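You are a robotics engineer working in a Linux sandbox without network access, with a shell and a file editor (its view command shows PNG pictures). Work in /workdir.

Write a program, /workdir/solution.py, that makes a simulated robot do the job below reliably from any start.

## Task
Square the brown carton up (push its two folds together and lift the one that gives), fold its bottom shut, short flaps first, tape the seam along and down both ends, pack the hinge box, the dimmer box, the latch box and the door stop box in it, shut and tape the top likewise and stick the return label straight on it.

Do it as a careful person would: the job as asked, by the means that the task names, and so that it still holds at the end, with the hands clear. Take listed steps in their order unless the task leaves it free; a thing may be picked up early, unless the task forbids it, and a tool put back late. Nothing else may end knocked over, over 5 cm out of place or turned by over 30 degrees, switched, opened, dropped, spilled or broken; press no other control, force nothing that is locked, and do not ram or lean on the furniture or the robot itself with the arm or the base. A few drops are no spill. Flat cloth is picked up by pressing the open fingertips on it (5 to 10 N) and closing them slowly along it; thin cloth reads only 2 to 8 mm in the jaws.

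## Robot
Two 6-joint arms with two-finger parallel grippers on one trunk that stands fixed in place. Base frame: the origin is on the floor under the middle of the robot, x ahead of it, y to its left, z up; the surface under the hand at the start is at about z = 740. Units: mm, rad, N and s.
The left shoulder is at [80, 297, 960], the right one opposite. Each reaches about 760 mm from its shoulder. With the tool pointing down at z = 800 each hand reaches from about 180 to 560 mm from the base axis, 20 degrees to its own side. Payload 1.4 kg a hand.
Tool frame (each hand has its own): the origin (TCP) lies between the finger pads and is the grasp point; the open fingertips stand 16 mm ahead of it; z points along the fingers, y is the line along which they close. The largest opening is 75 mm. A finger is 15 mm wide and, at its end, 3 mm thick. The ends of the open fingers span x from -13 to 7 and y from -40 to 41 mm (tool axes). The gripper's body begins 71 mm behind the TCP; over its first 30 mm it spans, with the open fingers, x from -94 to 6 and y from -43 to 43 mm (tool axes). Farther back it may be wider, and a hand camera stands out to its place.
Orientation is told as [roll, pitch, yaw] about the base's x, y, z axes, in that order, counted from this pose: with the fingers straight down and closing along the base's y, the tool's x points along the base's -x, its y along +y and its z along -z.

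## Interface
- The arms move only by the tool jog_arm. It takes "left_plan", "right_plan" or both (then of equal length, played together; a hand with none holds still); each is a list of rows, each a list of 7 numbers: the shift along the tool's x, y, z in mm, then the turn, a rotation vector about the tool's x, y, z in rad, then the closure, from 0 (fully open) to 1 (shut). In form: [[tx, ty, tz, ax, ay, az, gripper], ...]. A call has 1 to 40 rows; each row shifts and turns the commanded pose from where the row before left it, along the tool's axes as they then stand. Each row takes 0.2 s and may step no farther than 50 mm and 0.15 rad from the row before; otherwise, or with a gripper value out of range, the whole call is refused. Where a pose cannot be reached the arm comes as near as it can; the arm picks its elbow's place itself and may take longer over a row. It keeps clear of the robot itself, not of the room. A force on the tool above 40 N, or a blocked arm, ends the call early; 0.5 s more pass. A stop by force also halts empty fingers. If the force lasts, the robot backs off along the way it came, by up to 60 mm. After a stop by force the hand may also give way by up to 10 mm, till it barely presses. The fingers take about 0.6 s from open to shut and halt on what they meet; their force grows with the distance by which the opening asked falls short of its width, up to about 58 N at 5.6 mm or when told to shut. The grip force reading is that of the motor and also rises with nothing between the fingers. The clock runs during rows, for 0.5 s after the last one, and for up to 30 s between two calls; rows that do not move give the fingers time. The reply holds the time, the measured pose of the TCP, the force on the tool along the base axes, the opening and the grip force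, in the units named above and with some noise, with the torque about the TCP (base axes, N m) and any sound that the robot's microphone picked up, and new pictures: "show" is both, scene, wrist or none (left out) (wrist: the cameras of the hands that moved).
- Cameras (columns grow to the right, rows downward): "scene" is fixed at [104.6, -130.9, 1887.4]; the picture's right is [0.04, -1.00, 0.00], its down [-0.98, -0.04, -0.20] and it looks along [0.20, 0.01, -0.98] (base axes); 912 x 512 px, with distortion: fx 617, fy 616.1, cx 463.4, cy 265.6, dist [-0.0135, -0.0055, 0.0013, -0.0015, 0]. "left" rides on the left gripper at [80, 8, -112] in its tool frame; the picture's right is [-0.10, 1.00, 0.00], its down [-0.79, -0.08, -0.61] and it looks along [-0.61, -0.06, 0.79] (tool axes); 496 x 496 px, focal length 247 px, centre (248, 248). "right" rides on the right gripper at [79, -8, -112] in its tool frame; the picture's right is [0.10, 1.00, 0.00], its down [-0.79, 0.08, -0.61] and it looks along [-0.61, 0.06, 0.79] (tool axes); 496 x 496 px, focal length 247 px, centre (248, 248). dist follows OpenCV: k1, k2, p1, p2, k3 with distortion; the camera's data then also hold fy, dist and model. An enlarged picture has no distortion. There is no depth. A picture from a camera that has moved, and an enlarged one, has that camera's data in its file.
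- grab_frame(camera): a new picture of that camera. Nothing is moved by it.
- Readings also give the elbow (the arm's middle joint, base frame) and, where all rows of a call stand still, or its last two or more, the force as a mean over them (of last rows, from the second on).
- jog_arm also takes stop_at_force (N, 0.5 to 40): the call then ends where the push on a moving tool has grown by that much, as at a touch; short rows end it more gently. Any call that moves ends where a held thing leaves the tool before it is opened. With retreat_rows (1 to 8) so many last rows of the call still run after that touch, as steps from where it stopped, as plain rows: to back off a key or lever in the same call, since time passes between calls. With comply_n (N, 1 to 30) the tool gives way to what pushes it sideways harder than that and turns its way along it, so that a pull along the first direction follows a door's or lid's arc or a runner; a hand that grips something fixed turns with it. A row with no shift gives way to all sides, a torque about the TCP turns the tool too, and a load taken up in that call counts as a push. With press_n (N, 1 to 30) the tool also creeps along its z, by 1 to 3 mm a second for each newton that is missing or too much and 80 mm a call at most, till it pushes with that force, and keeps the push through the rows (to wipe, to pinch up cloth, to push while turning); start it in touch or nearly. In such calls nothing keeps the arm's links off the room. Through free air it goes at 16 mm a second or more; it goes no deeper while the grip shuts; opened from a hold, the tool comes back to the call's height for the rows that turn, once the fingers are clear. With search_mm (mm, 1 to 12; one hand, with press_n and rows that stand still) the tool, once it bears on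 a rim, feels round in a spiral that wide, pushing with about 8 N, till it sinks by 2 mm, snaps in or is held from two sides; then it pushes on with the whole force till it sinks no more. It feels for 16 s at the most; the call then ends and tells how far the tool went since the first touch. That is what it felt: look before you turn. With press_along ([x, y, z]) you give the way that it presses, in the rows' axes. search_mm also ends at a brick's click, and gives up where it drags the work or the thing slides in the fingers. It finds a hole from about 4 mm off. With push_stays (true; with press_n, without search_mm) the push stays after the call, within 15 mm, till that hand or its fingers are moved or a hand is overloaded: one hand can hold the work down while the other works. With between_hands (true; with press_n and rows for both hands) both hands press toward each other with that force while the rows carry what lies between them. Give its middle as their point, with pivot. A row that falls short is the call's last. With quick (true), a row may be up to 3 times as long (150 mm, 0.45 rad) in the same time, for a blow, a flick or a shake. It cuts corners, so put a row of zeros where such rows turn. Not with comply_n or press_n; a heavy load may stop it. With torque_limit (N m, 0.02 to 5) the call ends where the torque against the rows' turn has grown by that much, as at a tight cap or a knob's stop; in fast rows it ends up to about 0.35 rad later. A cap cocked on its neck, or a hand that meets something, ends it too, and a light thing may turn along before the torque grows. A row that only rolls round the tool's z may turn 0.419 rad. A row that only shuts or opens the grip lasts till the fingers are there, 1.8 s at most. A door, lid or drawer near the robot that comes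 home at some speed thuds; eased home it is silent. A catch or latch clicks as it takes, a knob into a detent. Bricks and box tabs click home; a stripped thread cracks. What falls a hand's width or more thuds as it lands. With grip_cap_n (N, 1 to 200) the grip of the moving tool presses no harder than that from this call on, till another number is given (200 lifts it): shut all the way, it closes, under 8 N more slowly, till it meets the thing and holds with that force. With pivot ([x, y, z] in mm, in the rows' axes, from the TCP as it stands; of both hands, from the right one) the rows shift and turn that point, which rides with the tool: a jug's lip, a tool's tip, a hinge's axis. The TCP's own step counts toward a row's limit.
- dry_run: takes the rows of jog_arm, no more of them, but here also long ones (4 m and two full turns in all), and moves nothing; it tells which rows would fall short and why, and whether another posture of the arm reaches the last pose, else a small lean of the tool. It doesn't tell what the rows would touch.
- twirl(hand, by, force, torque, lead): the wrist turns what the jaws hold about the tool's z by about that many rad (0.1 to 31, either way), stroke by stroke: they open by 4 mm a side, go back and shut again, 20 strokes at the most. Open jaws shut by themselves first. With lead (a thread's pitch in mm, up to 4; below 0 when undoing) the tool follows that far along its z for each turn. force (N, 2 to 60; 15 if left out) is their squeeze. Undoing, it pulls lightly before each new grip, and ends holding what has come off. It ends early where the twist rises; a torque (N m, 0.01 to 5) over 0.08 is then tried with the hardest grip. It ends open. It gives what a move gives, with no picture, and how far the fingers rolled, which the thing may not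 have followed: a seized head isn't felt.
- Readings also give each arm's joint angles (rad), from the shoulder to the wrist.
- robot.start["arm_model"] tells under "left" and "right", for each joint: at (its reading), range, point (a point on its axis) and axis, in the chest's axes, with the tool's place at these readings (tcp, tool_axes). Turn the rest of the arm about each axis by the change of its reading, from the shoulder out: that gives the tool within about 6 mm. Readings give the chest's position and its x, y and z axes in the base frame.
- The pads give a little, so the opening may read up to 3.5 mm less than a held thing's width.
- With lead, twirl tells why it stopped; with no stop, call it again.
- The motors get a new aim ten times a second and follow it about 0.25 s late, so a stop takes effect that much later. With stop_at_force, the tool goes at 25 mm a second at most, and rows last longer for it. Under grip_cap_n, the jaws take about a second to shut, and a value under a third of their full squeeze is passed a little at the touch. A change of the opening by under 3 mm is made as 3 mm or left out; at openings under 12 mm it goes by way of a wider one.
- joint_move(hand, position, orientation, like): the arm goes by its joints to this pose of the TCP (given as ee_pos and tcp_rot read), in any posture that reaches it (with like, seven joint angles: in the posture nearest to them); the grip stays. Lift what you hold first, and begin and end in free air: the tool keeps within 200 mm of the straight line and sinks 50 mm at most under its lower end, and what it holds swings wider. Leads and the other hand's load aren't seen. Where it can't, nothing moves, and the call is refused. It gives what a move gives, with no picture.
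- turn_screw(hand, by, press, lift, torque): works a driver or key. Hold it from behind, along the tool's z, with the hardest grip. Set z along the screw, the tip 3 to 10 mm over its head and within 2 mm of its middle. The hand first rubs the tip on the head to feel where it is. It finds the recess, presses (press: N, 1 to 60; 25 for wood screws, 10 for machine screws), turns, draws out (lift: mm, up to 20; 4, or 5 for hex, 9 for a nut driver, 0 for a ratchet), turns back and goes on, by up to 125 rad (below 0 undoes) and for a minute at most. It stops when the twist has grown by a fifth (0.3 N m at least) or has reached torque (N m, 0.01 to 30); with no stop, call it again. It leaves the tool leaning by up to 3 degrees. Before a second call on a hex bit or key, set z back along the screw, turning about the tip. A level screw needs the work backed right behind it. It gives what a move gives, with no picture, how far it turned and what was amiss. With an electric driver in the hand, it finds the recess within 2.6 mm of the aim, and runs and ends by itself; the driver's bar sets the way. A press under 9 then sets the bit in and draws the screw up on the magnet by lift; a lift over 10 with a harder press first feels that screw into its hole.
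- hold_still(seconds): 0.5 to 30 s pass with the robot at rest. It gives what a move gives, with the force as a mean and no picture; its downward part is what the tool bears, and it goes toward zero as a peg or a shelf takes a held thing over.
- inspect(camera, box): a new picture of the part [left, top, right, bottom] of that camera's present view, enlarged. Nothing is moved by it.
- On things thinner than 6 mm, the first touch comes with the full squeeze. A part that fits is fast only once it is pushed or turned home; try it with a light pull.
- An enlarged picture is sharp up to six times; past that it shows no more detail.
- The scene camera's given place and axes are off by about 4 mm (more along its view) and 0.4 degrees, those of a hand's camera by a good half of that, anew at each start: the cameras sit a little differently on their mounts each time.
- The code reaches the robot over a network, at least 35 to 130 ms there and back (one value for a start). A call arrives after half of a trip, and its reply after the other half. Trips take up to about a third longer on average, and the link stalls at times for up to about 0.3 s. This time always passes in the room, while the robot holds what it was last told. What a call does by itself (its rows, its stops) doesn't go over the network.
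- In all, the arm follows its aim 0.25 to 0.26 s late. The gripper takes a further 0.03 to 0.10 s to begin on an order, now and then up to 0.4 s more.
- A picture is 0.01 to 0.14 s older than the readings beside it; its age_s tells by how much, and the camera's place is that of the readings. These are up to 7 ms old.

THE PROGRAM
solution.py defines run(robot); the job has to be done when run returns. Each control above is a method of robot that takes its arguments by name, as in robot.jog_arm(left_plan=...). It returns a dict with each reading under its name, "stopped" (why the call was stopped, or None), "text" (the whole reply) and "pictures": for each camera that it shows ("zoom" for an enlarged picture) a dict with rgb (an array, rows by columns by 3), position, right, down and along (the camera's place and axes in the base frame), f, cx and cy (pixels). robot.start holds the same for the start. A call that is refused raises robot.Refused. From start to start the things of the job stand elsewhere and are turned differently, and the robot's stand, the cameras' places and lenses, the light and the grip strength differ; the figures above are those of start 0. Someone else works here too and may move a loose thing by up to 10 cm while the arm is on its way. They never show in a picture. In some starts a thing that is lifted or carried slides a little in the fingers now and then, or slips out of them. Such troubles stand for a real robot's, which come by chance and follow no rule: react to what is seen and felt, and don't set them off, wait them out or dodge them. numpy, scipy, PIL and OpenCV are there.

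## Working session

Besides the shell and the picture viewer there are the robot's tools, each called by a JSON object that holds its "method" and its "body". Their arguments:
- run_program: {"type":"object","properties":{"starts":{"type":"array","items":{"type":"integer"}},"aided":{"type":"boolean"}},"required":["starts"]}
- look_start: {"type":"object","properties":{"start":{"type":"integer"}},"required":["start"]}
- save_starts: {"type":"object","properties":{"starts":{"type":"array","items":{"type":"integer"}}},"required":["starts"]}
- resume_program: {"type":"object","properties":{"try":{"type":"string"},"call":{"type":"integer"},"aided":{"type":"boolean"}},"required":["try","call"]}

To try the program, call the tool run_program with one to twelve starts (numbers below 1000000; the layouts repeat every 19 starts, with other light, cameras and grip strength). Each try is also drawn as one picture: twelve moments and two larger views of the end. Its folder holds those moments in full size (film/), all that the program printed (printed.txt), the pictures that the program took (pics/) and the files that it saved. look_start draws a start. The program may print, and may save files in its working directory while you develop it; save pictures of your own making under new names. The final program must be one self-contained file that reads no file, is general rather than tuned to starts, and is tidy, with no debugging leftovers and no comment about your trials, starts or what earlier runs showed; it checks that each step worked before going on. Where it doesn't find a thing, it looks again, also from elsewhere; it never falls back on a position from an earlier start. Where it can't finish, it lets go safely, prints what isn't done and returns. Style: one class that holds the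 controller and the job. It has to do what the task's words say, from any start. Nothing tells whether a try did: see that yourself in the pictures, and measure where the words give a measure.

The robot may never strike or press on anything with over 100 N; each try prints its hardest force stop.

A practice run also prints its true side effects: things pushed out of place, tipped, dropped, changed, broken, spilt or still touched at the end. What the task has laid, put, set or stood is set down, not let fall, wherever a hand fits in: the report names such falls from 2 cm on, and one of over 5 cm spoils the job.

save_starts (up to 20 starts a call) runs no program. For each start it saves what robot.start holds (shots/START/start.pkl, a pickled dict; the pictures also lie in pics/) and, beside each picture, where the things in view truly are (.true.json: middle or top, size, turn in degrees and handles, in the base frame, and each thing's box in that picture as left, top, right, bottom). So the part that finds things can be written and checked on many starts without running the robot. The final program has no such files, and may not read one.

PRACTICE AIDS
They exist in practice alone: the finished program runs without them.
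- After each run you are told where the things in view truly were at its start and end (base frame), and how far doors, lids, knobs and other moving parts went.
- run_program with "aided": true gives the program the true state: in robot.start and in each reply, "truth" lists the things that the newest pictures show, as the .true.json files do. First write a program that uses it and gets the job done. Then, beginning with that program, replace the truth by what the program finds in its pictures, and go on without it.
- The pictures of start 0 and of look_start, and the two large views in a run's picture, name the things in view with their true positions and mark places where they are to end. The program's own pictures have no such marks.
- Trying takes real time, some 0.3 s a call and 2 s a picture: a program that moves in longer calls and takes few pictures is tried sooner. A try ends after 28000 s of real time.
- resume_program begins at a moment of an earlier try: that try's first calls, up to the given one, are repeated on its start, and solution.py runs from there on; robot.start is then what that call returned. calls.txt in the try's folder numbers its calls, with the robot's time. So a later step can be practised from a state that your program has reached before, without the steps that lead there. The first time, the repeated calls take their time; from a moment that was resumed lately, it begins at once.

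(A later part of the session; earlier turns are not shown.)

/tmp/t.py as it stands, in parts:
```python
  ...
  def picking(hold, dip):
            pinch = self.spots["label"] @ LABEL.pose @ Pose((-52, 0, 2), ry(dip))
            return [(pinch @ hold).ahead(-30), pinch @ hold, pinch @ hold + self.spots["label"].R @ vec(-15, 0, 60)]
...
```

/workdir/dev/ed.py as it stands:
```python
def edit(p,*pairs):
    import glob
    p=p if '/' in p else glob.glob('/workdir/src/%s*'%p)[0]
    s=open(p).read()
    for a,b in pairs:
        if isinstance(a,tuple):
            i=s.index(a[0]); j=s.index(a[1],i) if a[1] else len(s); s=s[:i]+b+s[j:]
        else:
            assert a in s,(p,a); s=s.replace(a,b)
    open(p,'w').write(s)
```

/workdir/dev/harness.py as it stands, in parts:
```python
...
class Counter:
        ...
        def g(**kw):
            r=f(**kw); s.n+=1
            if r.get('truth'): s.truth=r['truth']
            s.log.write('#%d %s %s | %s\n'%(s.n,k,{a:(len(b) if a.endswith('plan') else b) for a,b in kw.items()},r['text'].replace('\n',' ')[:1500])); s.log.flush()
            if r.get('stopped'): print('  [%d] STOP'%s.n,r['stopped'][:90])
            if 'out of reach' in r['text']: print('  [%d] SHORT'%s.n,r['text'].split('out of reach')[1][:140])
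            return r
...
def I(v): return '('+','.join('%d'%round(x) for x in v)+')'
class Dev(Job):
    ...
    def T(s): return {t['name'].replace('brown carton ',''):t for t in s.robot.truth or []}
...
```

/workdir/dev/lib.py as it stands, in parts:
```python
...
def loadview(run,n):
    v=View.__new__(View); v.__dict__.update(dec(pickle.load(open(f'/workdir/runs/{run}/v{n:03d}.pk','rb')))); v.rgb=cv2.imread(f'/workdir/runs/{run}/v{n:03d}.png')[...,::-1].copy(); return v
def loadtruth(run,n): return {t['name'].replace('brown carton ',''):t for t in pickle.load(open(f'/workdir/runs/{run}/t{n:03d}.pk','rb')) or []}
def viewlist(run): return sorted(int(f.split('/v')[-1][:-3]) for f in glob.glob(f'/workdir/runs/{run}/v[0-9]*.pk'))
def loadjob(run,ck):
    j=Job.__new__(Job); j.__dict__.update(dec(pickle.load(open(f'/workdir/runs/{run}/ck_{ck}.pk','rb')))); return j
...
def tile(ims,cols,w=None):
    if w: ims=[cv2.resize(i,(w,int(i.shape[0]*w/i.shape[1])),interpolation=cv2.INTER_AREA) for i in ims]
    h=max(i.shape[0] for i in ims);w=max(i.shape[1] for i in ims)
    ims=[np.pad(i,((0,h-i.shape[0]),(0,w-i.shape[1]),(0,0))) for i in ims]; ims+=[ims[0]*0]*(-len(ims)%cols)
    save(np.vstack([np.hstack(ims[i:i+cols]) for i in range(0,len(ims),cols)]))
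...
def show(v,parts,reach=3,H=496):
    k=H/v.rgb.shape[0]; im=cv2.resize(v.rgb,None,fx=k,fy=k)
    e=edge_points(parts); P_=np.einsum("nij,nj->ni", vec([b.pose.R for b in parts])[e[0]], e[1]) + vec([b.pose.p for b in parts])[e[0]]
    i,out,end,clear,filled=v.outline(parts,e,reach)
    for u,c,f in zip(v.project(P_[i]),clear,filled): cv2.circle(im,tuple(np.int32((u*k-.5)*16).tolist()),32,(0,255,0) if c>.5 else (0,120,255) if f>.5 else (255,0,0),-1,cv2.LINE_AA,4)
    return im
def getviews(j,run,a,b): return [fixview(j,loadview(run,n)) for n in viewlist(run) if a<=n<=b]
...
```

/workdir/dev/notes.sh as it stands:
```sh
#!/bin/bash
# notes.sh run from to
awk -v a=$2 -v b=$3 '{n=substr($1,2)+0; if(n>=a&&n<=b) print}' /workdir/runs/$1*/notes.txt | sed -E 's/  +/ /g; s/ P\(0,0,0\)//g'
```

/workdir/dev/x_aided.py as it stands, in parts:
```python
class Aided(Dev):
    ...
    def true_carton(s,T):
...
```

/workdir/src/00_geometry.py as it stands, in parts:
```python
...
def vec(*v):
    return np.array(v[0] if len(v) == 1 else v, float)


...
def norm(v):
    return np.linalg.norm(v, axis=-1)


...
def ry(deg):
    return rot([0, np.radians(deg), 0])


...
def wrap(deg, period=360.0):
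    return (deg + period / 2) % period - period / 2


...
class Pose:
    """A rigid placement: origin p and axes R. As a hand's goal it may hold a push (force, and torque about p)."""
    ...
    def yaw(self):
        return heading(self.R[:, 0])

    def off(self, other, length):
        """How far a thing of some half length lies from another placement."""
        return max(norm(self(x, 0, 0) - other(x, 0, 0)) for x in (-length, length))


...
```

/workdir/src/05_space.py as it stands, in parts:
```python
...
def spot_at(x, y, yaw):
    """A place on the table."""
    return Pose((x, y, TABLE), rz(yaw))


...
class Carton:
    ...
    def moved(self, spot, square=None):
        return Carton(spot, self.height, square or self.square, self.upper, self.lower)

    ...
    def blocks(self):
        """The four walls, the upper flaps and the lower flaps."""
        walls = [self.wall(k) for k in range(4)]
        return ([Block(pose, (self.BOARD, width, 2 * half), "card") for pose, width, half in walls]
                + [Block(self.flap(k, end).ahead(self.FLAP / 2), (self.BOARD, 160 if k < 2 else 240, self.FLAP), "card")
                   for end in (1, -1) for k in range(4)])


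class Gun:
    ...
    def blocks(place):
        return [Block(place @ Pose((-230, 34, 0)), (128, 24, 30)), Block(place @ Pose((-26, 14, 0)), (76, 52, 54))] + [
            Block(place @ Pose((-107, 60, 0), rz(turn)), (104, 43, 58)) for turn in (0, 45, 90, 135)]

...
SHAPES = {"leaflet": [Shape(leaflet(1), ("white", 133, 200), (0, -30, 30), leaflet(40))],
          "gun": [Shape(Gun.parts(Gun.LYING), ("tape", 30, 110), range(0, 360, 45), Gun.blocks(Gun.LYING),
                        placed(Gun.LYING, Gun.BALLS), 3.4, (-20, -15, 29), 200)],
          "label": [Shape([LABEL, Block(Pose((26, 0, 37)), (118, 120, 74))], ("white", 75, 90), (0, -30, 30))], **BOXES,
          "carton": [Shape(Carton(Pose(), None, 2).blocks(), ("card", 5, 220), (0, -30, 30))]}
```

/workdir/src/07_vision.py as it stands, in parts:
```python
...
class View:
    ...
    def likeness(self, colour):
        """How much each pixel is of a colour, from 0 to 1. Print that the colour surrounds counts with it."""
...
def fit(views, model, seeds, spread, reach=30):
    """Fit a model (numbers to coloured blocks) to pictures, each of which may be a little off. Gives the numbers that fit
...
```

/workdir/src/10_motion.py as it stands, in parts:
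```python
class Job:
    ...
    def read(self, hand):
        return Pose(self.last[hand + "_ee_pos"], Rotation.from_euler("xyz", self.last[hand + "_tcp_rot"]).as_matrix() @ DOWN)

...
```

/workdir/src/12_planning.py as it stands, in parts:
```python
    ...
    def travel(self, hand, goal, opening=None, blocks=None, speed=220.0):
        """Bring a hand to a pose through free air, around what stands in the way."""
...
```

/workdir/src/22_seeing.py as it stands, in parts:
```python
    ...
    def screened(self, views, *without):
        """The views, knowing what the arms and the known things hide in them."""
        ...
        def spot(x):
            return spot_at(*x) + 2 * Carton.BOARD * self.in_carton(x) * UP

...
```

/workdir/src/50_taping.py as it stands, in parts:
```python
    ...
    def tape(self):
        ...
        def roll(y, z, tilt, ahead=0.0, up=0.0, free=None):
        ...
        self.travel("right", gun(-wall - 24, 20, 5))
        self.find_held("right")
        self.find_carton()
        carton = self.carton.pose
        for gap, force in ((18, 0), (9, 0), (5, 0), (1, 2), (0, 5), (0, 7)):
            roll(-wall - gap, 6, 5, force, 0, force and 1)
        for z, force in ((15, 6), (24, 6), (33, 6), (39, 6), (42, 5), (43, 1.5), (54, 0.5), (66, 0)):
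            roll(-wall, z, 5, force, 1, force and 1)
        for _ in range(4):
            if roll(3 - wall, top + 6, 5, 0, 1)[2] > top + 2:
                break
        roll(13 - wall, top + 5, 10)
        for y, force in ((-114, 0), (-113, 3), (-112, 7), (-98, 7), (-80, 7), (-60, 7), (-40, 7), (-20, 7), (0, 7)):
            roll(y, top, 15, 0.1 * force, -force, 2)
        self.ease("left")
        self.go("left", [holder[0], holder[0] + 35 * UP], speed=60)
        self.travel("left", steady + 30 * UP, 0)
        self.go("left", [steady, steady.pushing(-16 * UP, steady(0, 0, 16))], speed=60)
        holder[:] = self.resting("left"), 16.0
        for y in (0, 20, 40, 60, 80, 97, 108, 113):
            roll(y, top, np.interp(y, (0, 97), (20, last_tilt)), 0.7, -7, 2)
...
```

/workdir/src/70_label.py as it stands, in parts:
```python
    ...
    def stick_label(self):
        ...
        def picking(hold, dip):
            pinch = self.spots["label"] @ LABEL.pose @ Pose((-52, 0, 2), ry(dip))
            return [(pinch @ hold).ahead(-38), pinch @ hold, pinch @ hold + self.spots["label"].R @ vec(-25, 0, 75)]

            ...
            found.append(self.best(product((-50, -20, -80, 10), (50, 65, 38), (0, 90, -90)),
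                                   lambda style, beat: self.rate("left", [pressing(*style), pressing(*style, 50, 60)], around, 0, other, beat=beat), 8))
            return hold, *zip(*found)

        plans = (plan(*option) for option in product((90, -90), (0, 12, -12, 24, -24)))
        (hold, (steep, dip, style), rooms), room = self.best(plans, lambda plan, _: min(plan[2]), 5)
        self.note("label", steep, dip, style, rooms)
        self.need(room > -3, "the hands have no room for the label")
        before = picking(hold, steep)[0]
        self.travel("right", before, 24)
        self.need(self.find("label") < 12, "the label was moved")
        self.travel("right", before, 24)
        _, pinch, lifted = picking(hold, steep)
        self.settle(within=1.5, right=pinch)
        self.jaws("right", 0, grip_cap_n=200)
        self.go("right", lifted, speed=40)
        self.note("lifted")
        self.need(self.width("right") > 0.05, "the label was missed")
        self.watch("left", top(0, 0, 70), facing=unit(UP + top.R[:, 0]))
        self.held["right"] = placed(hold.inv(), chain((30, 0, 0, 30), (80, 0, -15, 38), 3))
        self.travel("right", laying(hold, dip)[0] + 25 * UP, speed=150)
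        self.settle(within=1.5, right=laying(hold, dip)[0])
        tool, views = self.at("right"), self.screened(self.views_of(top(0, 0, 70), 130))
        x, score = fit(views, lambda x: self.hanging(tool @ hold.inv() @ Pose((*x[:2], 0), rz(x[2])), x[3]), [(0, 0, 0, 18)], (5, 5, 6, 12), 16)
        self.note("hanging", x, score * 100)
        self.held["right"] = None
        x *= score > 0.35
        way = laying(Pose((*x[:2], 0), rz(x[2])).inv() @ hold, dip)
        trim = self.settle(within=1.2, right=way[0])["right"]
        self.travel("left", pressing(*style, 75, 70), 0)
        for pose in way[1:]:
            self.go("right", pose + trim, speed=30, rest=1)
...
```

```bash
cd /workdir && python3 - <<'E'
exec(open('/workdir/dev/ed.py').read())
edit('70', ('''Pose((-52, 0, 2), ry(dip))
''','''Pose((-36 - dip / 9, 0, -3), ry(dip)) @ Pose((-16, 0, 0))
'''),
('''        before = picking(hold, steep)[0]
        self.travel("right", before, 24)''','''        before = picking(hold, steep)[0], max(24, 0.68 * steep)
        self.travel("right", *before)'''),
('''        self.travel("right", before, 24)''','''        self.travel("right", *before)'''),
('[(0, 0, 0, 18)], (5, 5, 6, 12), 16)','[(steep / 8, 0, 0, 18)],\n                       (7, 5, 6, 12), 16)'))
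edit('50', ('''        for _ in range(4):
            if roll(3 - wall, top + 6, 5, 0, 1)[2] > top + 2:
                break
        roll(13 - wall, top + 5, 10)
        for y, force in ((-114, 0), (-113, 3),''','''        any(roll(3 - wall, top + 6, 5, 0, 1)[2] > top + 2 for _ in range(4))
        roll(13 - wall, top + 5, 10)
        any(roll(-113, top + 2, 15, 0.5 * n)[1] > -117 for n in range(6))
        for y, force in ((-113, 3),'''))
E
cat src/60_packing.py; dev/notes.sh 080_start5 380 526 | cut -c1-150
```

```text
    # ---- the boxes

    def grasps(self, name, tilts=(-32, -40, -25), shifts=(0, -8, 8), leans=(0,)):
        """Poses of the tool across a box, from its spot: by default those with which the hand fits into the carton."""
        length, _, height = self.shape[name].looks[0].size
        return [Pose(R=rz(turn)) @ Pose((shift, 0, max(20.5, height - 10) + abs(lean) / 4), rx(lean) @ pointing(0, 90 + tilt))
                for lean, shift, tilt, turn in product(leans, shifts, tilts, (0, 180)) if abs(shift) < length / 2 - 13]

    def best_grasp(self, name, spot, grasps):
        blocks, opening = self.blocks("table", name), self.shape[name].width + 14
        return self.best(grasps, lambda grasp, beat: self.rate("left", [spot @ grasp + up * UP for up in (0, 30, 65)], blocks, opening,
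                                                               beat=max(beat, -3)), 5)

    def rake(self, name):
        """Draw a box that is out of reach nearer, with the fingertips over its far edge."""
        box = self.things[name][0]
        outward = unit((box.pose.p - SHOULDER) * (1, 1, 0))
        across = box.pose.R[:, 1] * np.sign(box.pose.R[:, 1] @ outward)
        edge = box.pose.p + across * box.size[1] / 2 + UP * box.size[2] / 2

        def way(over, dip, roll):
            R = pointing(heading(outward + across), dip, roll)
            hook = Pose(edge + R[:, 2] * (over - 16) + UP * 6 / cos(dip), R)
            return [hook + 25 * UP, hook, hook - 100 * unit(outward + across)]

        above, hook, drawn = way(*self.choose("left", way, product((16, 10), (55, 45, 38, 32), (0, 45, -45, 90, -90)), self.blocks(name), 0,
                                              touching=30, enough=4, what="the " + name))
        self.travel("left", above, 0)
        self.go("left", [hook, hook.pushing(-2 * UP), drawn.pushing(-2 * UP - outward), drawn + 40 * UP], speed=45)
        self.put(name, self.spots[name] + (drawn.p - hook.p))

    def shift_box(self, name):
        """Move a box out of the carton's way, to a place from where it can be packed."""
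        grasp, room = self.best_grasp(name, self.spots[name],
                                      self.grasps(name, (-15, -30, 0, -42, 15, -52, 30), (0, 12, -12, 21, -21, 28, -28), (0, 14, -14)))
        if room < 1:
            return self.rake(name)
        balls, blocks, packing = self.shape[name].balls, self.blocks("table", name) + self.zone, self.grasps(name, shifts=(0,))

        def rating(place, beat):
            worst = min((distance(placed(place, balls), blocks) - 20) / 3, self.on_table(place.p) - 30)
            for grasps in ([grasp], packing):
                if worst > max(beat, 0):
                    worst = min(worst, self.best_grasp(name, place, grasps)[1])
            return worst

        turn = heading(grasp.R[:, 1]) - 90
        places = [Pose(SHOULDER + rz(azimuth) @ vec(radius, 0, 0), rz(azimuth - turn + skew)) for skew, radius, azimuth in
                  product((0, 40, -40, 80, -80), (380, 350, 410, 320, 440, 290, 470, 500, 530), sorted(range(-20, 61, 4), key=lambda a: abs(a - 15)))]
        place, room = self.best(places, rating, 5)
        self.note("shift", name, place.p, place.yaw(), room)
        self.need(room > 0, "there is no free place for the %s" % name)
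        if self.take("left", name, grasp):
            self.set_down("left", place)
            self.find(name)

    def in_carton(self, point):
        carton = self.carton
        return bool(carton and carton.height == Carton.ON_BOTTOM and (abs(carton.pose.inv()(point)) < Carton.HALF)[:2].all())

    def far_end(self):
        """The end of the carton away from the left shoulder: only there has the hand room to set a box down."""
        return -np.sign(self.carton.spot.inv()(SHOULDER)[1])

    def way_in(self):
        """The way of the held box down between the flaps, to a corner at the far end."""
        name, carton, end, hold = self.carried["left"], self.carton, self.far_end(), self.hold["left"]
        length, width, _ = self.shape[name].looks[0].size
        blocks = carton.blocks()[:8] + self.blocks("table", "carton")

        def way(pitch, inner, gap, lean, side):
            R = ry(-side * lean) @ rx(end * pitch) @ rz(90 + 90 * end - heading(hold.R[:, 1]))
            place = Pose((side * (width / 2 + gap), end * (length / 2 + inner), 2 * Carton.BOARD + (width * sin(lean) + length * abs(sin(pitch))) / 2), R)
            return [carton.spot @ (place + (-side * inward, 0, up)) for inward, up in ((20, 200), (14, 130), (2, 50), (0, 14), (0, 0))]

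        def rating(option, beat):
            places = way(*option)[::-1]
            room = distance(placed(places[0], self.shape[name].balls), blocks) - 7
            return room if room <= beat else min(room, self.rate("left", [p @ hold for p in places], blocks, width + 3, beat=beat))

        option, room = self.best(product((0, 7, -7, 14, -14), (8, 13, 4), (12, 17, 7, 2), (6, 11, 0), (1, -1)), rating, 5)
        self.note("way", name, option, room)
        self.need(room > -7, "there is no room for the %s in the carton" % name)
        return way(*option)

    def loose(self):
        """The boxes that are not packed, the nearest first."""
        return sorted((name for name in BOXES if not self.in_carton(self.spots[name].p)), key=lambda name: norm(self.spots[name].p - SHOULDER))

    def packed(self):
        return [name for name in BOXES if name not in self.loose()]

    def put_carton(self, carton):
        """Note where the carton is, with the boxes in it."""
        for name in self.packed():
            self.put(name, carton.spot @ self.carton.spot.inv() @ self.spots[name])
        self.carton = carton

    def look_in(self):
        """See from above how the boxes lie in the carton."""
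        def over(dip):
            return [self.carton.spot @ tip_at((-10, 0, 220), pointing(90 * self.far_end(), dip))]

        self.travel("left", *over(*self.choose("left", over, product((85, 78, 70, 60)), self.blocks(), 75, enough=3, what="a look")), 75)
        views = self.views_of(self.carton.pose.p, 260)
        self.find_carton(views)
        for name in self.packed():
            if not self.search(name, views, self.spots[name].p, 0):
                self.find(name)

    def turn_carton(self, spot):
        self.take_ends(spot, ["left"])
        self.let_go("left")
        self.look_in()

    def pack_next(self):
        """Take the next step of packing: two boxes go in at one end, then the carton is turned for the other two."""
        self.find_carton()
        if sum(self.carton.spot.inv()(self.spots[name].p)[1] * self.far_end() > 0 for name in self.packed()) > 1:
            return self.turn_carton(self.pack_spots[int(self.far_end() < 0)])
        for name in self.loose():
            grasp, room = self.best_grasp(name, self.spots[name], self.grasps(name))
            if room > 0:
                if self.take("left", name, grasp):
                    self.set_down("left")
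                    self.look_in()
                return
        self.shift_box(self.loose()[0])
#380 held [-2.4 1. -3. -0.6 2.6 0. ] 74.3 |l e(-3,4,-3) w51 |r e(-1,2,-1) w75
#380 way hinge box [ 0 8 12 6 -1] 5.2 |l e(-3,4,-3) w51 |r e(-1,2,-1) w75
#383 down [1.2 1.1 0.6] |l e(-1,3,0) w51 |r e(-1,2,-1) w75
#384 down [ 0.2 -0.5 1.1] |l e(-1,2,1) w51 |r e(-1,2,-1) w75
#385 down [-0.8 -0. 0.3] |l e(-2,2,1) w51 |r e(-1,2,-1) w75
#387 put [ 0.4 -0.8 2. ] |l e(-1,1,5) w51 |r e(-1,2,-1) w75
#393 carton 0 [384.8 97.2 7.2 90.2] 37.9 |l e(-1,0,2) w75 |r e(-1,2,-1) w75
#393 carton 1 [384.6 96.7 7.2 90.2] 37.8 |l e(-1,0,2) w75 |r e(-1,2,-1) w75
#400 carton 2 [382.2 94.5 7.4 90.2] 45.0 |l e(0,2,0) w75 |r e(-1,2,-1) w75
#400 carton #400 (382,95,7) sq90 sc45 err(-2,4,1,-2) (0,1,-3,1) (90,90,90,90)
#400 search hinge box 0 [353.5 30.9 96.4] 36.7 |l e(0,2,0) w75 |r e(-1,2,-1) w75
#403 carton 0 [382.5 93.6 7.4 90.3] 47.1 |l e(0,2,0) w75 |r e(-1,2,-1) w75
#403 carton 1 [382.4 93.9 7.4 90.3] 47.0 |l e(0,2,0) w75 |r e(-1,2,-1) w75
#403 carton #403 (382,94,7) sq90 sc46 err(-1,4,1,-2) (0,1,-3,1) (90,90,90,90)
#403 shift dimmer box [417.1 430. 740. ] -160.0 7.8 |l e(0,2,0) w75 |r e(-1,2,-1) w75
#407 search dimmer box 0 [585.8 494.8 113.4] 88.5 |l e(1,1,3) w70 |r e(-1,2,-1) w75
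#416 held [-0.4 -0.5 -1.3 0.3 -0.9 -1.4] 83.4 |l e(0,2,0) w56 |r e(-1,2,-1) w75
#418 down [1.4 2.6 4.2] |l e(1,3,4) w56 |r e(-1,2,-1) w75
#420 put [ 0.3 -0.2 -0.2] |l e(1,2,3) w56 |r e(-1,2,-1) w75
#425 search dimmer box 0 [ 415.7 432. -159.4] 91.8 |l e(-1,0,-2) w61 |r e(-1,2,-1) w75
#427 carton 0 [382.5 96.3 7.7 90.3] 44.9 |l e(-1,0,-2) w61 |r e(-1,2,-1) w75
#427 carton 1 [382.4 96.5 7.7 90.3] 44.9 |l e(-1,0,-2) w61 |r e(-1,2,-1) w75
#427 carton #427 (382,96,8) sq90 sc44 err(-1,6,2,-2) (0,1,-3,1) (90,90,90,90)
#431 search dimmer box 0 [ 416.5 432.3 -159.4] 91.2 |l e(0,0,1) w70 |r e(-1,2,-1) w75
#436 way dimmer box [ 0 4 12 11 1] 8.4 |l e(-1,1,0) w53 |r e(-1,2,-1) w75
#440 held [ 2.1 0.8 0.6 -0.7 0.8 -0.1] 59.7 |l e(-1,2,2) w53 |r e(-1,2,-1) w75
#440 way dimmer box [ 0 4 12 11 1] 7.7 |l e(-1,2,2) w53 |r e(-1,2,-1) w75
#444 down [ 0.8 -0.3 1.4] |l e(1,0,5) w53 |r e(-1,2,-1) w75
#445 down [ 0.5 0.1 -1.4] |l e(1,1,3) w53 |r e(-1,2,-1) w75
#446 down [ 0.3 -0.2 1.3] |l e(1,0,5) w53 |r e(-1,2,-1) w75
#448 put [ 2.2 -1.7 3.9] |l e(3,-1,8) w53 |r e(-1,2,-1) w75
#454 carton 0 [384.9 97.1 7.1 90.3] 39.9 |l e(0,1,2) w75 |r e(-1,2,-1) w75
#454 carton 1 [384.5 96.6 7.2 90.3] 40.0 |l e(0,1,2) w75 |r e(-1,2,-1) w75
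#461 carton 2 [382.2 94.5 7.4 90.3] 45.3 |l e(1,3,1) w75 |r e(-1,2,-1) w75
#461 carton #461 (382,95,7) sq90 sc45 err(-2,4,2,-2) (0,1,-3,1) (90,90,90,90)
#461 search hinge box 0 [367.9 36.5 112.1] 37.6 |l e(1,3,1) w75 |r e(-1,2,-1) w75
#461 search dimmer box 0 [422.7 46.6 95.9] 74.5 |l e(1,3,1) w75 |r e(-1,2,-1) w75
#464 carton 0 [382.5 93.6 7.5 90.4] 46.1 |l e(1,3,1) w75 |r e(-1,2,-1) w75
#464 carton 1 [382.3 93.9 7.5 90.4] 46.1 |l e(1,3,1) w75 |r e(-1,2,-1) w75
#464 carton #464 (382,94,7) sq90 sc46 err(-2,4,2,-2) (0,1,-3,1) (90,90,90,90)
#468 carton 0 [383.2 94.3 6.9 90.4] 45.9 |l e(-1,1,1) w55 |r e(-1,2,-1) w75
#468 carton 1 [383. 94.3 6.9 90.4] 45.8 |l e(-1,1,1) w55 |r e(-1,2,-1) w75
#468 carton #468 (383,94,7) sq90 sc45 err(-1,4,1,-2) (0,1,-3,1) (90,90,90,90)
#477 carton 0 [410.6 84.4 -79.8 90. ] 49.6 |l e(1,1,-2) w75 |r e(-1,2,-1) w75
#477 carton #477 (411,84,-80) sq90 sc49 err(-1,1,1,-2) (0,1,-3,1) (90,90,90,90)
#477 search hinge box 0 [352.5 106.6 10.8] 85.7 |l e(1,1,-2) w75 |r e(-1,2,-1) w75
#477 search dimmer box 0 [370.3 36.1 10.4] 58.2 |l e(1,1,-2) w75 |r e(-1,2,-1) w75
#480 carton 0 [410.6 84.4 -79.8 90. ] 49.6 |l e(1,1,-2) w75 |r e(-1,2,-1) w75
#480 carton #480 (411,84,-80) sq90 sc49 err(-1,1,1,-2) (0,1,-3,1) (90,90,90,90)
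#480 shift door stop box [417.1 430. 740. ] -160.0 9.7 |l e(1,1,-2) w75 |r e(-1,2,-1) w75
#484 search door stop box 0 [674.5 346.7 130.7] 92.8 |l e(0,2,1) w66 |r e(-1,2,-1) w75
#493 held [-2.6 0.4 0.8 0.2 6.2 -0. ] 87.1 |l e(3,2,4) w49 |r e(-1,2,-1) w75
#497 down [-0.6 -0.2 -0.2] |l e(3,3,6) w49 |r e(-1,2,-1) w75
#499 put [-1.4 -0.5 -1. ] |l e(2,2,2) w49 |r e(-1,2,-1) w75
#504 search door stop box 0 [ 414.6 430.6 -159.7] 90.4 |l e(-1,1,-2) w57 |r e(-1,2,-1) w75
#506 carton 0 [400.5 83.3 -79.9 90.1] 43.1 |l e(-1,1,-2) w57 |r e(-1,2,-1) w75
#506 carton 1 [379.8 84.2 -80.3 90. ] 52.6 |l e(-1,1,-2) w57 |r e(-1,2,-1) w75
#506 carton #506 (380,84,-80) sq90 sc52 err(-6,-29,0,-2) (0,1,-3,1) (90,90,90,90)
#510 search door stop box 0 [ 413.7 430.6 -159.7] 88.5 |l e(0,1,2) w66 |r e(-1,2,-1) w75
#515 way door stop box [ 0 8 12 6 -1] 6.7 |l e(2,2,1) w49 |r e(-1,2,-1) w75
#519 held [ 3.4 -0.2 -4.2 -0.1 -1.7 0.1] 35.2 |l e(0,1,4) w49 |r e(-1,2,-1) w75
#519 way door stop box [ 0 13 12 6 -1] 5.6 |l e(0,1,4) w49 |r e(-1,2,-1) w75
#522 down [0.2 0.3 4.8] |l e(2,1,6) w49 |r e(-1,2,-1) w75
#523 down [-3.2 -7. 30.2] |l e(-2,-7,34) w49 |r e(-1,2,-1) w75
#523 TROUBLE the left hand was held back |l e(-2,-7,34) w49 |r e(-1,2,-1) w75 Bbf=90 fbf=90 ftf=-2 lbf=89 ltf=-13 lw=87 rbf=89 (403,-1,825) -170.0
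```

```bash
cd /workdir && cat src/07_vision.py; cat dev/reg_carton.py; ls runs/080_start5/ | grep "ck_c[45]" | tr '\n' ' '; sed -n '/def find_carton/,/^    def [a-eg-z]/p' dev/harness.py
```

```text
COLOURS = {"card": (30, 20, 0.21), "tape": (31, 12, 0.55), "red": (0, 16, 0.3), "yellow": (48, 12.5, 0.52), "green": (130, 45, 0.16),
           "blue": (220, 30, 0.25)}  # hue, its spread and least saturation, with the table's grey for white


def cast(origin, rays, blocks):
    """How far each ray runs to each block (9999 where it misses)."""
    R, half = vec([b.pose.R for b in blocks]), vec([b.size for b in blocks])[:, None] / 2
    start, pace = (origin - vec([b.pose.p for b in blocks]))[:, None] @ R, 1 / (rays @ R + 1e-12)
    enter, leave = (-start * pace - half * abs(pace)).max(2), (-start * pace + half * abs(pace)).min(2)
    return np.where((enter < leave) & (enter > 0), enter, 9999)


def edge_points(parts):
    """Points along the edges of blocks: each one's block, its place in the block's axes and the edge's axis."""
    step = max(b.size.max() for b in parts) / 14
    found = []
    for n, axis in product(range(len(parts)), range(3)):
        count = round(parts[n].size[axis] / step)
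        found += [np.r_[n, np.roll(((i + 0.5) / count - 0.5, a, b), axis) * parts[n].size, np.eye(3)[axis]]
                  for i, a, b in product(range(count), (-0.5, 0.5), (-0.5, 0.5))]
    found = vec(found)
    return found[:, 0].astype(int), found[:, 1:4], found[:, 4:]


class View:
    """A picture with the place and lens of its camera."""

    def __init__(self, name, picture):
        self.name, self.rgb = name, picture["rgb"]
        R = np.column_stack([picture[k] for k in ("right", "down", "along")])
        self.told = self.pose = Pose(picture["position"], Rotation.from_matrix(R).as_matrix())
        self.f = vec(picture["f"], picture.get("fy") or picture["f"])
        self.c = vec(picture["cx"], picture["cy"])
        self.dist = None if picture.get("dist") is None else vec(picture["dist"])
        self.size = vec(self.rgb.shape[1], self.rgb.shape[0])
        self.hands = self.balls = self.grey = self.grid = self.arm_depth = self.depth = None
        self.maps, self.strain = {}, 0.5

    def project(self, points):
        """Pixels (from the picture's corner) of points; those behind the camera land far outside."""
        d = (np.asarray(points, float) - self.pose.p) @ self.pose.R
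        depth = np.maximum(d[..., 2], 1e-3)
        x, y = np.clip(d[..., 0] / depth, -50, 50), np.clip(d[..., 1] / depth, -50, 50)
        if self.dist is not None:
            k1, k2, p1, p2, k3 = self.dist
            r2 = np.minimum(x * x + y * y, 2.0)
            k = 1 + r2 * (k1 + r2 * (k2 + r2 * k3))
            x, y = x * k + 2 * p1 * x * y + p2 * (r2 + 2 * x * x), y * k + p1 * (r2 + 2 * y * y) + 2 * p2 * x * y
        return np.stack([x, y], -1) * self.f + self.c

    def rays(self, pixels):
        """Unit rays through pixels, in the camera's axes."""
        xy = (np.atleast_2d(pixels) - self.c) / self.f
        if self.dist is not None:
            xy = cv2.undistortPoints(xy[:, None], np.eye(3), self.dist)[:, 0]
        return unit(np.c_[xy, np.ones(len(xy))])

    def inside(self, pixels, border=2):
        return ((pixels > border) & (pixels < self.size - border)).all(-1)

    def sample(self, pixels, image):
        uv = (pixels * image.shape[1] / self.size[0] - 0.5).astype(np.float32)
        return cv2.remap(image, uv[..., 0], uv[..., 1], cv2.INTER_LINEAR, borderMode=cv2.BORDER_REPLICATE)

    def screen(self, blocks):
        """Note how far the camera sees in each direction before the arms or these blocks are in the way."""
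        if self.arm_depth is None:
            columns, rows = np.int32(self.size * 112 / self.size[1])
            self.grid = self.rays((np.mgrid[:rows, :columns][::-1].reshape(2, -1).T + 0.5) * self.size / (columns, rows)) @ self.pose.R.T
            balls = self.balls - np.r_[self.pose.p, -2]
            balls = balls[norm(balls[:, :3]) > balls[:, 3] + 25]
            ahead = self.grid @ balls[:, :3].T
            hit = ahead > np.sqrt(norm(balls[:, :3]) ** 2 - balls[:, 3] ** 2)
            self.arm_depth = np.where(hit, ahead - balls[:, 3], 9999).min(1).reshape(rows, columns)
        depth = np.minimum(self.arm_depth, cast(self.pose.p, self.grid, blocks).min(0).reshape(self.arm_depth.shape))
        self.depth = cv2.erode(np.float32(depth), np.ones((3, 3)))
        return self

    def sees(self, points):
        """The pixels of points (rows by columns of them), and which of them are in sight."""
        pixels = self.project(points)
        return pixels, self.inside(pixels) & (self.sample(pixels, self.depth) > norm(points - self.pose.p) - 8)

    def likeness(self, colour):
        """How much each pixel is of a colour, from 0 to 1. Print that the colour surrounds counts with it."""
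        if colour not in self.maps:
            hue, depth, light = cv2.split(cv2.cvtColor(np.float32(cv2.GaussianBlur(self.rgb, (0, 0), 0.7) / self.grey), cv2.COLOR_RGB2HSV))
            if colour == "white":
                like = ramp(light, 1.2, 1.6) * ramp(depth, 0.28, 0.14)
            else:
                middle, spread, least = COLOURS[colour]
                like = ramp(depth, least - 0.08, least + 0.08) * ramp(abs(wrap(hue - middle)), 1.2 * spread, 0.8 * spread) * ramp(light, 0.1, 0.22)
            like = np.float32(like)
            if colour not in ("card", "tape"):
                patches = cv2.findContours(np.uint8(like > 0.5), cv2.RETR_EXTERNAL, cv2.CHAIN_APPROX_SIMPLE)[0]
                filled = np.zeros_like(like)
                for patch in patches:
                    cv2.fillPoly(filled, [patch if colour == "white" else cv2.convexHull(patch)], 1)
                like = np.maximum(like, cv2.erode(filled, np.ones((3, 3))))
            self.maps[colour] = like
        return self.maps[colour]

    def outline(self, parts, edges, reach):
        """Hold the outline of coloured blocks against the picture. For each edge point on it: the point's number, the way
        outward, how far that way the colour ends (mm), how clearly it does, and how much colour lies within the point."""
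        owner, local, along = edges
        R, middle = vec([b.pose.R for b in parts])[owner], vec([b.pose.p for b in parts])[owner]
        points = np.einsum("nij,nj->ni", R, local) + middle
        facing = (np.einsum("nji,nj->ni", R, self.pose.p - points) * local > 0) & (along == 0)
        k = np.flatnonzero((facing.sum(1) == 1) & self.sees(points[None])[1][0])
        out = unit(np.cross(np.einsum("nij,nj->ni", R[k], along[k]), points[k] - self.pose.p))
        out *= np.sign(np.sum(out * (points[k] - middle[k]), 1))[:, None]
        colours = np.array([b.colour for b in parts] + [""])
        first = [np.vstack([cast(self.pose.p, unit(points[k] + mm * out - self.pose.p), parts), np.full(len(k), 9000)]).argmin(0) for mm in (-0.3, 3, 11)]
        own = colours[owner[k]]
        keep = (own != "") & (colours[first[0]] == own) & (colours[first[1]] != own) & (colours[first[2]] != own)
        k, out, own = k[keep], out[keep], own[keep]
        if not len(k):
            return k, out, *np.zeros((3, 0))
        steps = np.linspace(-1, 1, 20) * (reach + 2 * norm(points[k] - self.pose.p) / self.f[0])[:, None]
        pixels, seen = self.sees(points[k, None] + steps[..., None] * out[:, None])
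        like = sum((own == colour)[:, None] * self.sample(pixels, self.likeness(colour)) for colour in set(own))
        gain = np.cumsum(seen * (like - 0.5), 1)
        top = gain[:, :-1].max(1)
        belief = np.exp(3 * (gain[:, :-1] - top[:, None]))
        end = np.sum(belief * (steps[:, 1:] + steps[:, :-1]), 1) / belief.sum(1) / 2
        return k, out, end, ramp(np.minimum(top, top - gain[:, -1]), 0.2, 1.5), like[:, :5].mean(1)


def fit(views, model, seeds, spread, reach=30):
    """Fit a model (numbers to coloured blocks) to pictures, each of which may be a little off. Gives the numbers that fit
    best, from the best of the seeds, and the share of the model's outline that the pictures bear out."""
    edges, count = edge_points(model(vec(seeds[0]))), len(spread)
    excuse = 0.7 * any(part.colour in ("card", "tape", "white") for part in model(vec(seeds[0])))  # these often meet their like

    def places(x):
        parts = model(x)
        return np.einsum("nij,nj->ni", vec([b.pose.R for b in parts])[edges[0]], edges[1]) + vec([b.pose.p for b in parts])[edges[0]]

    def improve(x, seed, reach):
        parts, points = model(x[:count]), places(x[:count])
        slopes = np.stack([places(x[:count] + step) - points for step in np.eye(count) * 0.1], -1) * 10
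        A, b, borne, total = np.diag(spread ** -2), (seed - x) / spread ** 2, 0.0, 0.1
        for n, view in enumerate(views):
            own = np.r_[:count, count + 3 * n + np.arange(3)]
            k, out, end, clear, filled = view.outline([Block(p.pose + x[own[-3:]], p.size, p.colour) for p in parts], edges, reach)
            far = norm(points[k] - view.pose.p)
            doubt = 0.8 + far * (0.5 / view.f[0] + (0.0012 if view.name == "scene" else 0.002))
            trust = clear / (1 + end ** 2 / (doubt ** 2 + reach ** 2 / 3))
            J, weight = np.c_[np.einsum("ni,nij->nj", out, slopes[k]), out], trust / doubt ** 2 / 4
            A[np.ix_(own, own)] += J.T * weight @ J
            b[own] += J.T @ (weight * end)
            borne += np.sum((trust + filled / 2 - 0.5) / doubt)
            total += np.sum((1 - excuse * filled * (1 - clear)) / doubt)
        return x + np.linalg.solve(A, b), seed, borne / (total + 2)

    spread = np.r_[spread, np.repeat([view.strain + norm(view.pose.p - places(vec(seeds[0])).mean(0)) / 280 for view in views], 3)]
    tries = [(np.r_[seed, np.zeros(3 * len(views))],) * 3 for seed in seeds]
    for n, reach in enumerate([reach, *np.geomspace(reach, 3, 7)]):
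        tries = sorted((improve(x, seed, reach) for x, seed, _ in tries), key=lambda t: -t[2])[:max(2, 96 >> n)]
    return tries[0][0][:count], tries[0][2]


"""regression of find_carton on saved checkpoints: reg_carton.py runs..."""
exec(open('/workdir/dev/lib.py').read()); exec(open('/workdir/dev/x_aided.py').read())
for r in sys.argv[1:]:
  for f in sorted(glob.glob(f'/workdir/runs/{r}_*/ck_c[0-9]*.pk')):
    run=f.split('/')[-2]; j=loadjob(run,f.split('ck_')[-1][:-3]); j.__class__=Aided; L=viewlist(run); n=j.ncall
    if not hasattr(j,'carried'): j.carried={h:None for h in HANDS}
    j.shape={k:SHAPES[k][0] for k in j.shape}
    ids=[]; step=1 if n+1 in L else -1; k=n+(step>0); names=set()
    while k in L and loadview(run,k).name not in names: ids.append(k); names.add(loadview(run,k).name); k+=step
    if not ids: continue
    V=getviews(j,run,min(ids),max(ids)); T={}
    for k in ids: T.update(loadtruth(run,k))
    notes=[]; j.note=lambda *a:notes.append(a); j.look_round=lambda *a:V; t=time.time()
    try: Job.find_carton(j,V); ok=''
    except Failed: ok='FAIL'
    e=j.carton; c,bad=j.true_carton(T); d=e.spot.p-c.spot.p
    print(r,n,''.join(v.name[0] for v in V),'sc',[round(a[-1]) for a in notes],'err',I([*d[:2],wrap(e.spot.yaw()-c.spot.yaw()),e.square-c.square]),ok,'%.1fs'%(time.time()-t))
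ck_c400.pk ck_c425.pk ck_c454.pk ck_c461.pk ck_c465.pk ck_c477.pk ck_c504.pk ck_c538.pk ck_c573.pk 
```

```bash
cd /workdir && cat > dev/shc.py <<'E'
"""shc.py run ck a b [ck a b ...]: overlay of the checkpoint's carton on views, and likeness"""
exec(open('/workdir/dev/lib.py').read())
run=sys.argv[1]; ims=[]; A=sys.argv[2:]
for ck,a,b in zip(A[::3],A[1::3],A[2::3]):
    j=loadjob(run,ck); j.shape={k:SHAPES[k][0] for k in j.shape}; V=j.screened(getviews(j,run,int(a),int(b)),'carton')
    ims+=[show(v,j.carton.blocks(),6,330) for v in V]+[cv2.resize(np.uint8(np.dstack([v.likeness('card')]*3)*255),None,fx=330/v.size[1],fy=330/v.size[1]) for v in V]
    for v in V:
        c=j.carton; x,s=fit([v],lambda x:c.moved(spot_at(*x)).blocks(),[(*c.spot.p[:2],c.spot.yaw())],(3,3,1),6); print(v.name,round(s*100),I(v.grey))
tile(ims,3)
E
python3 dev/shc.py 080_start5 c504 504 506 c425 425 427
```

```text
right -8 (132,122,108)
scene 53 (124,114,101)
right 46 (132,122,108)
right -10 (132,122,108)
scene 48 (124,114,101)
right 39 (132,122,108)
```

View /tmp/m.png

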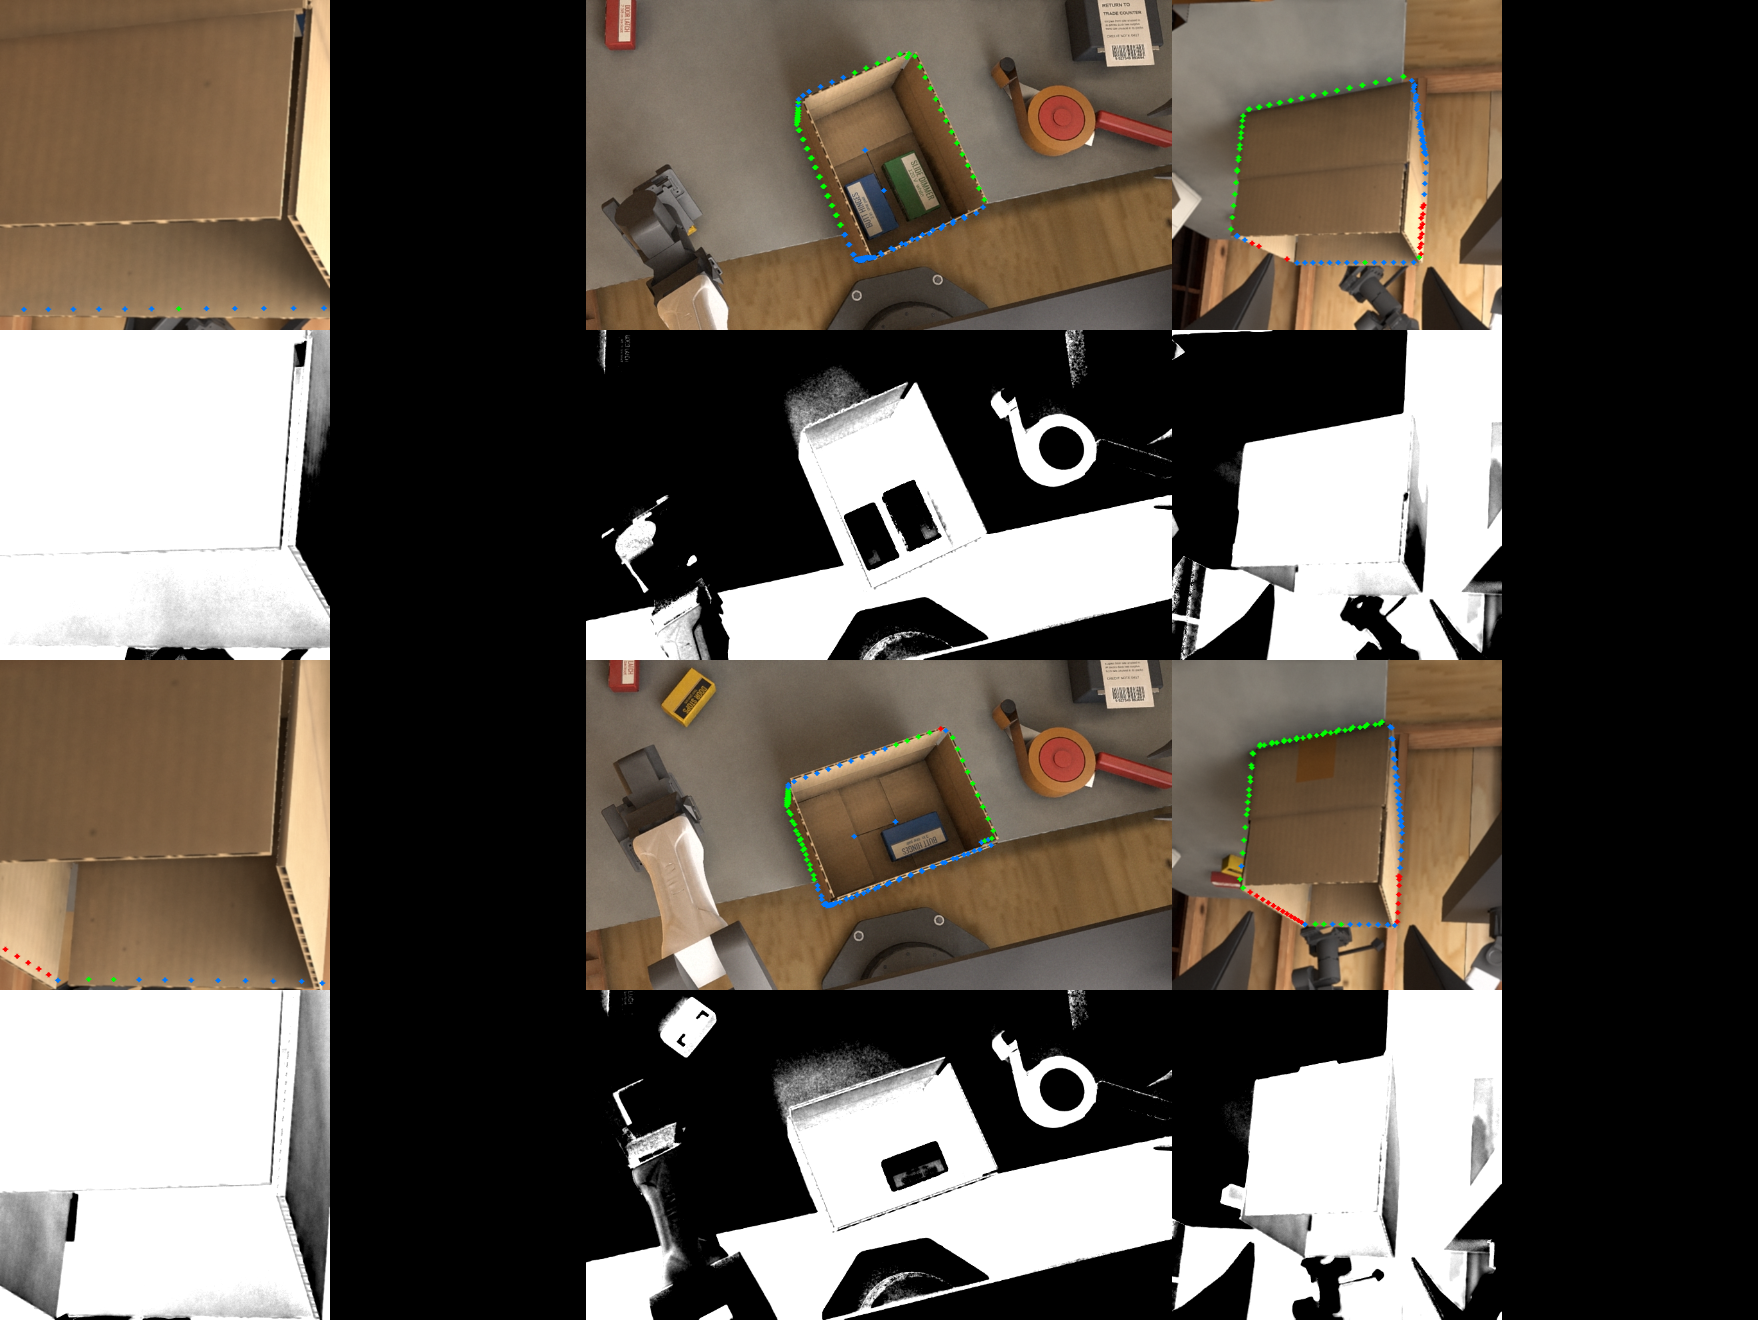

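```bash
cd /workdir && cat dev/x_common.py | head -30; cat > dev/reg2.py <<'E'
"""reg2.py tag runs...: carton fit, true vs wrong-pose scores -> /tmp/reg_tag.pk"""
import os; os.environ['OMP_NUM_THREADS']=os.environ['OPENBLAS_NUM_THREADS']='1'
exec(open('/workdir/dev/lib.py').read()); exec(open('/workdir/dev/x_aided.py').read()); cv2.setNumThreads(1)
def one(f):
    run=f.split('/')[-2]; j=loadjob(run,f.split('ck_')[-1][:-3]); j.__class__=Aided; L=viewlist(run); n=j.ncall
    j.shape={k:SHAPES[k][0] for k in j.shape}
    ids=[]; step=1 if n+1 in L else -1; k=n+(step>0); names=set()
    while k in L and loadview(run,k).name not in names: ids.append(k); names.add(loadview(run,k).name); k+=step
    if not ids: return
    V=j.screened(getviews(j,run,min(ids),max(ids)),'carton'); T={}
    for k in ids: T.update(loadtruth(run,k))
    def m(g,d=(0,0),sp=40):
        here=vec(*(g.spot.p[:2]+d),g.spot.yaw(),g.square); loose=15 if g.square>10 and max(*g.upper,*g.lower)<70 else .2
        x,s=fit(V,lambda x:g.moved(spot_at(*x[:3]),x[3]).blocks(),[here],(sp,sp,20,loose)); return g.moved(spot_at(*x[:3]),x[3]),s
    G=sorted([m(g) for g in [j.carton]+j.guesses],key=lambda a:-a[1]); e,s=G[0]; j.carton=e
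    try: c,bad=j.true_carton(T)
    except Exception: return
    W=[m(e,e.spot.R[:2,:2]@vec(d)) for d in ((45,0),(-45,0),(0,45),(0,-45))]
    w=[b for a,b in W if a.spot.off(e.spot,100)>10]
    return dict(run=run,n=n,v=''.join(v.name[0] for v in V),s=s,w=max(w,default=-1),back=4-len(w),g=max([b for a,b in G[1:] if a.height!=e.height or abs(a.upper-e.upper).max()>20 or abs(a.square-e.square)>10],default=-1),
      err=vec(*(e.spot.p-c.spot.p)[:2],wrap(e.spot.yaw()-c.spot.yaw()),e.square-c.square),flap=abs(e.upper-c.upper).max())
if __name__=='__main__':
    from multiprocessing import Pool
    if len(sys.argv)>2:
        F=[f for r in sys.argv[2:] for f in sorted(glob.glob(f'/workdir/runs/{r}*/ck_c[0-9]*.pk'))]
        R=[r for r in Pool(2).map(one,F,1) if r]; pickle.dump(R,open(f'/tmp/reg_{sys.argv[1]}.pk','wb'))
    R=[r for r in pickle.load(open(f'/tmp/reg_{sys.argv[1]}.pk','rb')) if r['flap']<20 and norm(r['err'][:2])<45]
    P=lambda a,q:I(np.percentile(a,q)*100)
    print(len(R),'score',P([r['s'] for r in R],(0,2,10,50)),'wrong',P([r['w'] for r in R],(50,90,98,100)),'margin',P([r['s']-r['w'] for r in R],(0,2,10,50)),'guess margin',P([r['s']-r['g'] for r in R],(0,2,10)),'back %.2f'%np.mean([r['back'] for r in R]))
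    E=[r['err']-np.median([q['err'] for q in R if q['run']==r['run']],0) for r in R]; print('err sd',np.std(E,0).round(2),'max',np.abs(E).max(0).round(1))
    for r in sorted(R,key=lambda r:min(r['s']-r['w'],r['s']-.3,r['s']-r['g']))[:8]: print(' ',r['run'],r['n'],r['v'],I(100*vec(r['s'],r['w'],r['g'])),I(r['err']))
E
time python3 dev/reg2.py old 078 080
```

```text
def flat_frame(T):
    ins=T['inside']; C=rz(ins['yaw']+90); return Pose(vec(*ins['top'][:2],740)+C@vec(44.5,0,0),C)
def tip(P,R): return Pose(P,R).ahead(-16)
def front_frame(T):
    c=T['brown carton']; return Pose(vec(*c['centre'][:2],740),rz(c['yaw']+90))
def gun_frame(T):
    g=T['red tape gun']; return Pose(g['centre'],rz(g['yaw']))@Pose((141,-44,0))
def lookat(s,h,cam,at,up=(0,0,1)):
    z=unit(vec(at)-vec(cam)); R=axes(z,y=-vec(up)); return Pose(cam,R)@s.mount[h].inv()
def gunR(psi,phi):
    d=vec(cos(psi),sin(psi),0); z=vec(0,0,1)
    u=-z*cos(phi)-d*sin(phi); v=-d*cos(phi)+z*sin(phi)
    return np.column_stack([u,v,np.cross(u,v)])
def clamp(h,K,pitch,gap=0,f=0,t=30):
    s=SIDE[h]; e=vec(cos(pitch),0,-sin(pitch)); n=vec(0,-s,0)
    R=axes(n*cos(t)+e*sin(t),x=n); c=-n*(123.4+gap)
    return (K@Pose(c-R@vec(7,0,16),R)).pushing(K.R@n*f,K(c))
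def true_things(s):
    T=s.T()
    for n,t in T.items():
        if n.endswith('box') or n in('red tape gun',): s.things[n]=[Block(Pose(t['centre'],rz(t['yaw'])),t['size'])]
    if 'return label' in T:
        t=T['return label']; s.things['feeder']=[Block(Pose(t['centre'],rz(t['yaw']+90))@Pose((15,0,-37)),(145,120,76))]
    s.things['card']=[Block(Pose((675,42,873),ry(25)),(10,420,300))]
def true_carton(T):
    g=lambda n:vec(T[n]['centre'])
    return Carton(front_frame(T)@Pose((0,-87*cos(T['left wall']['now']),1.75+87*sin(T['left wall']['now'])),ry(-90)),T['left wall']['now'])
import itertools
def standing(s):
    T={}
286 score (30,42,54,73) wrong (-100,33,52,64) margin (-28,5,31,171) guess margin (8,19,47) back 3.76
err sd [2.  1.9 0.7 1.2] max [8.3 8.3 6.6 4.4]
  080_start5 139 slr (30,58,-100) (7,11,-6,0)
  078_start11 162 slr (41,62,-100) (-1,14,-2,-2)
  080_start13 186 slr (48,64,-100) (-2,4,-2,-5)
  080_start5 504 sr (43,52,-100) (-9,0,1,-2)
  080_start5 573 sr (46,53,-100) (-9,0,1,-2)
  080_start5 538 sr (49,53,-100) (-8,0,1,-2)
  080_start16 135 slr (38,-100,-12) (-8,-3,0,-1)
  080_start16 147 slr (38,15,-100) (-9,-4,-1,-2)
real	1m42.547s
user	3m15.108s
sys	0m4.797s
```

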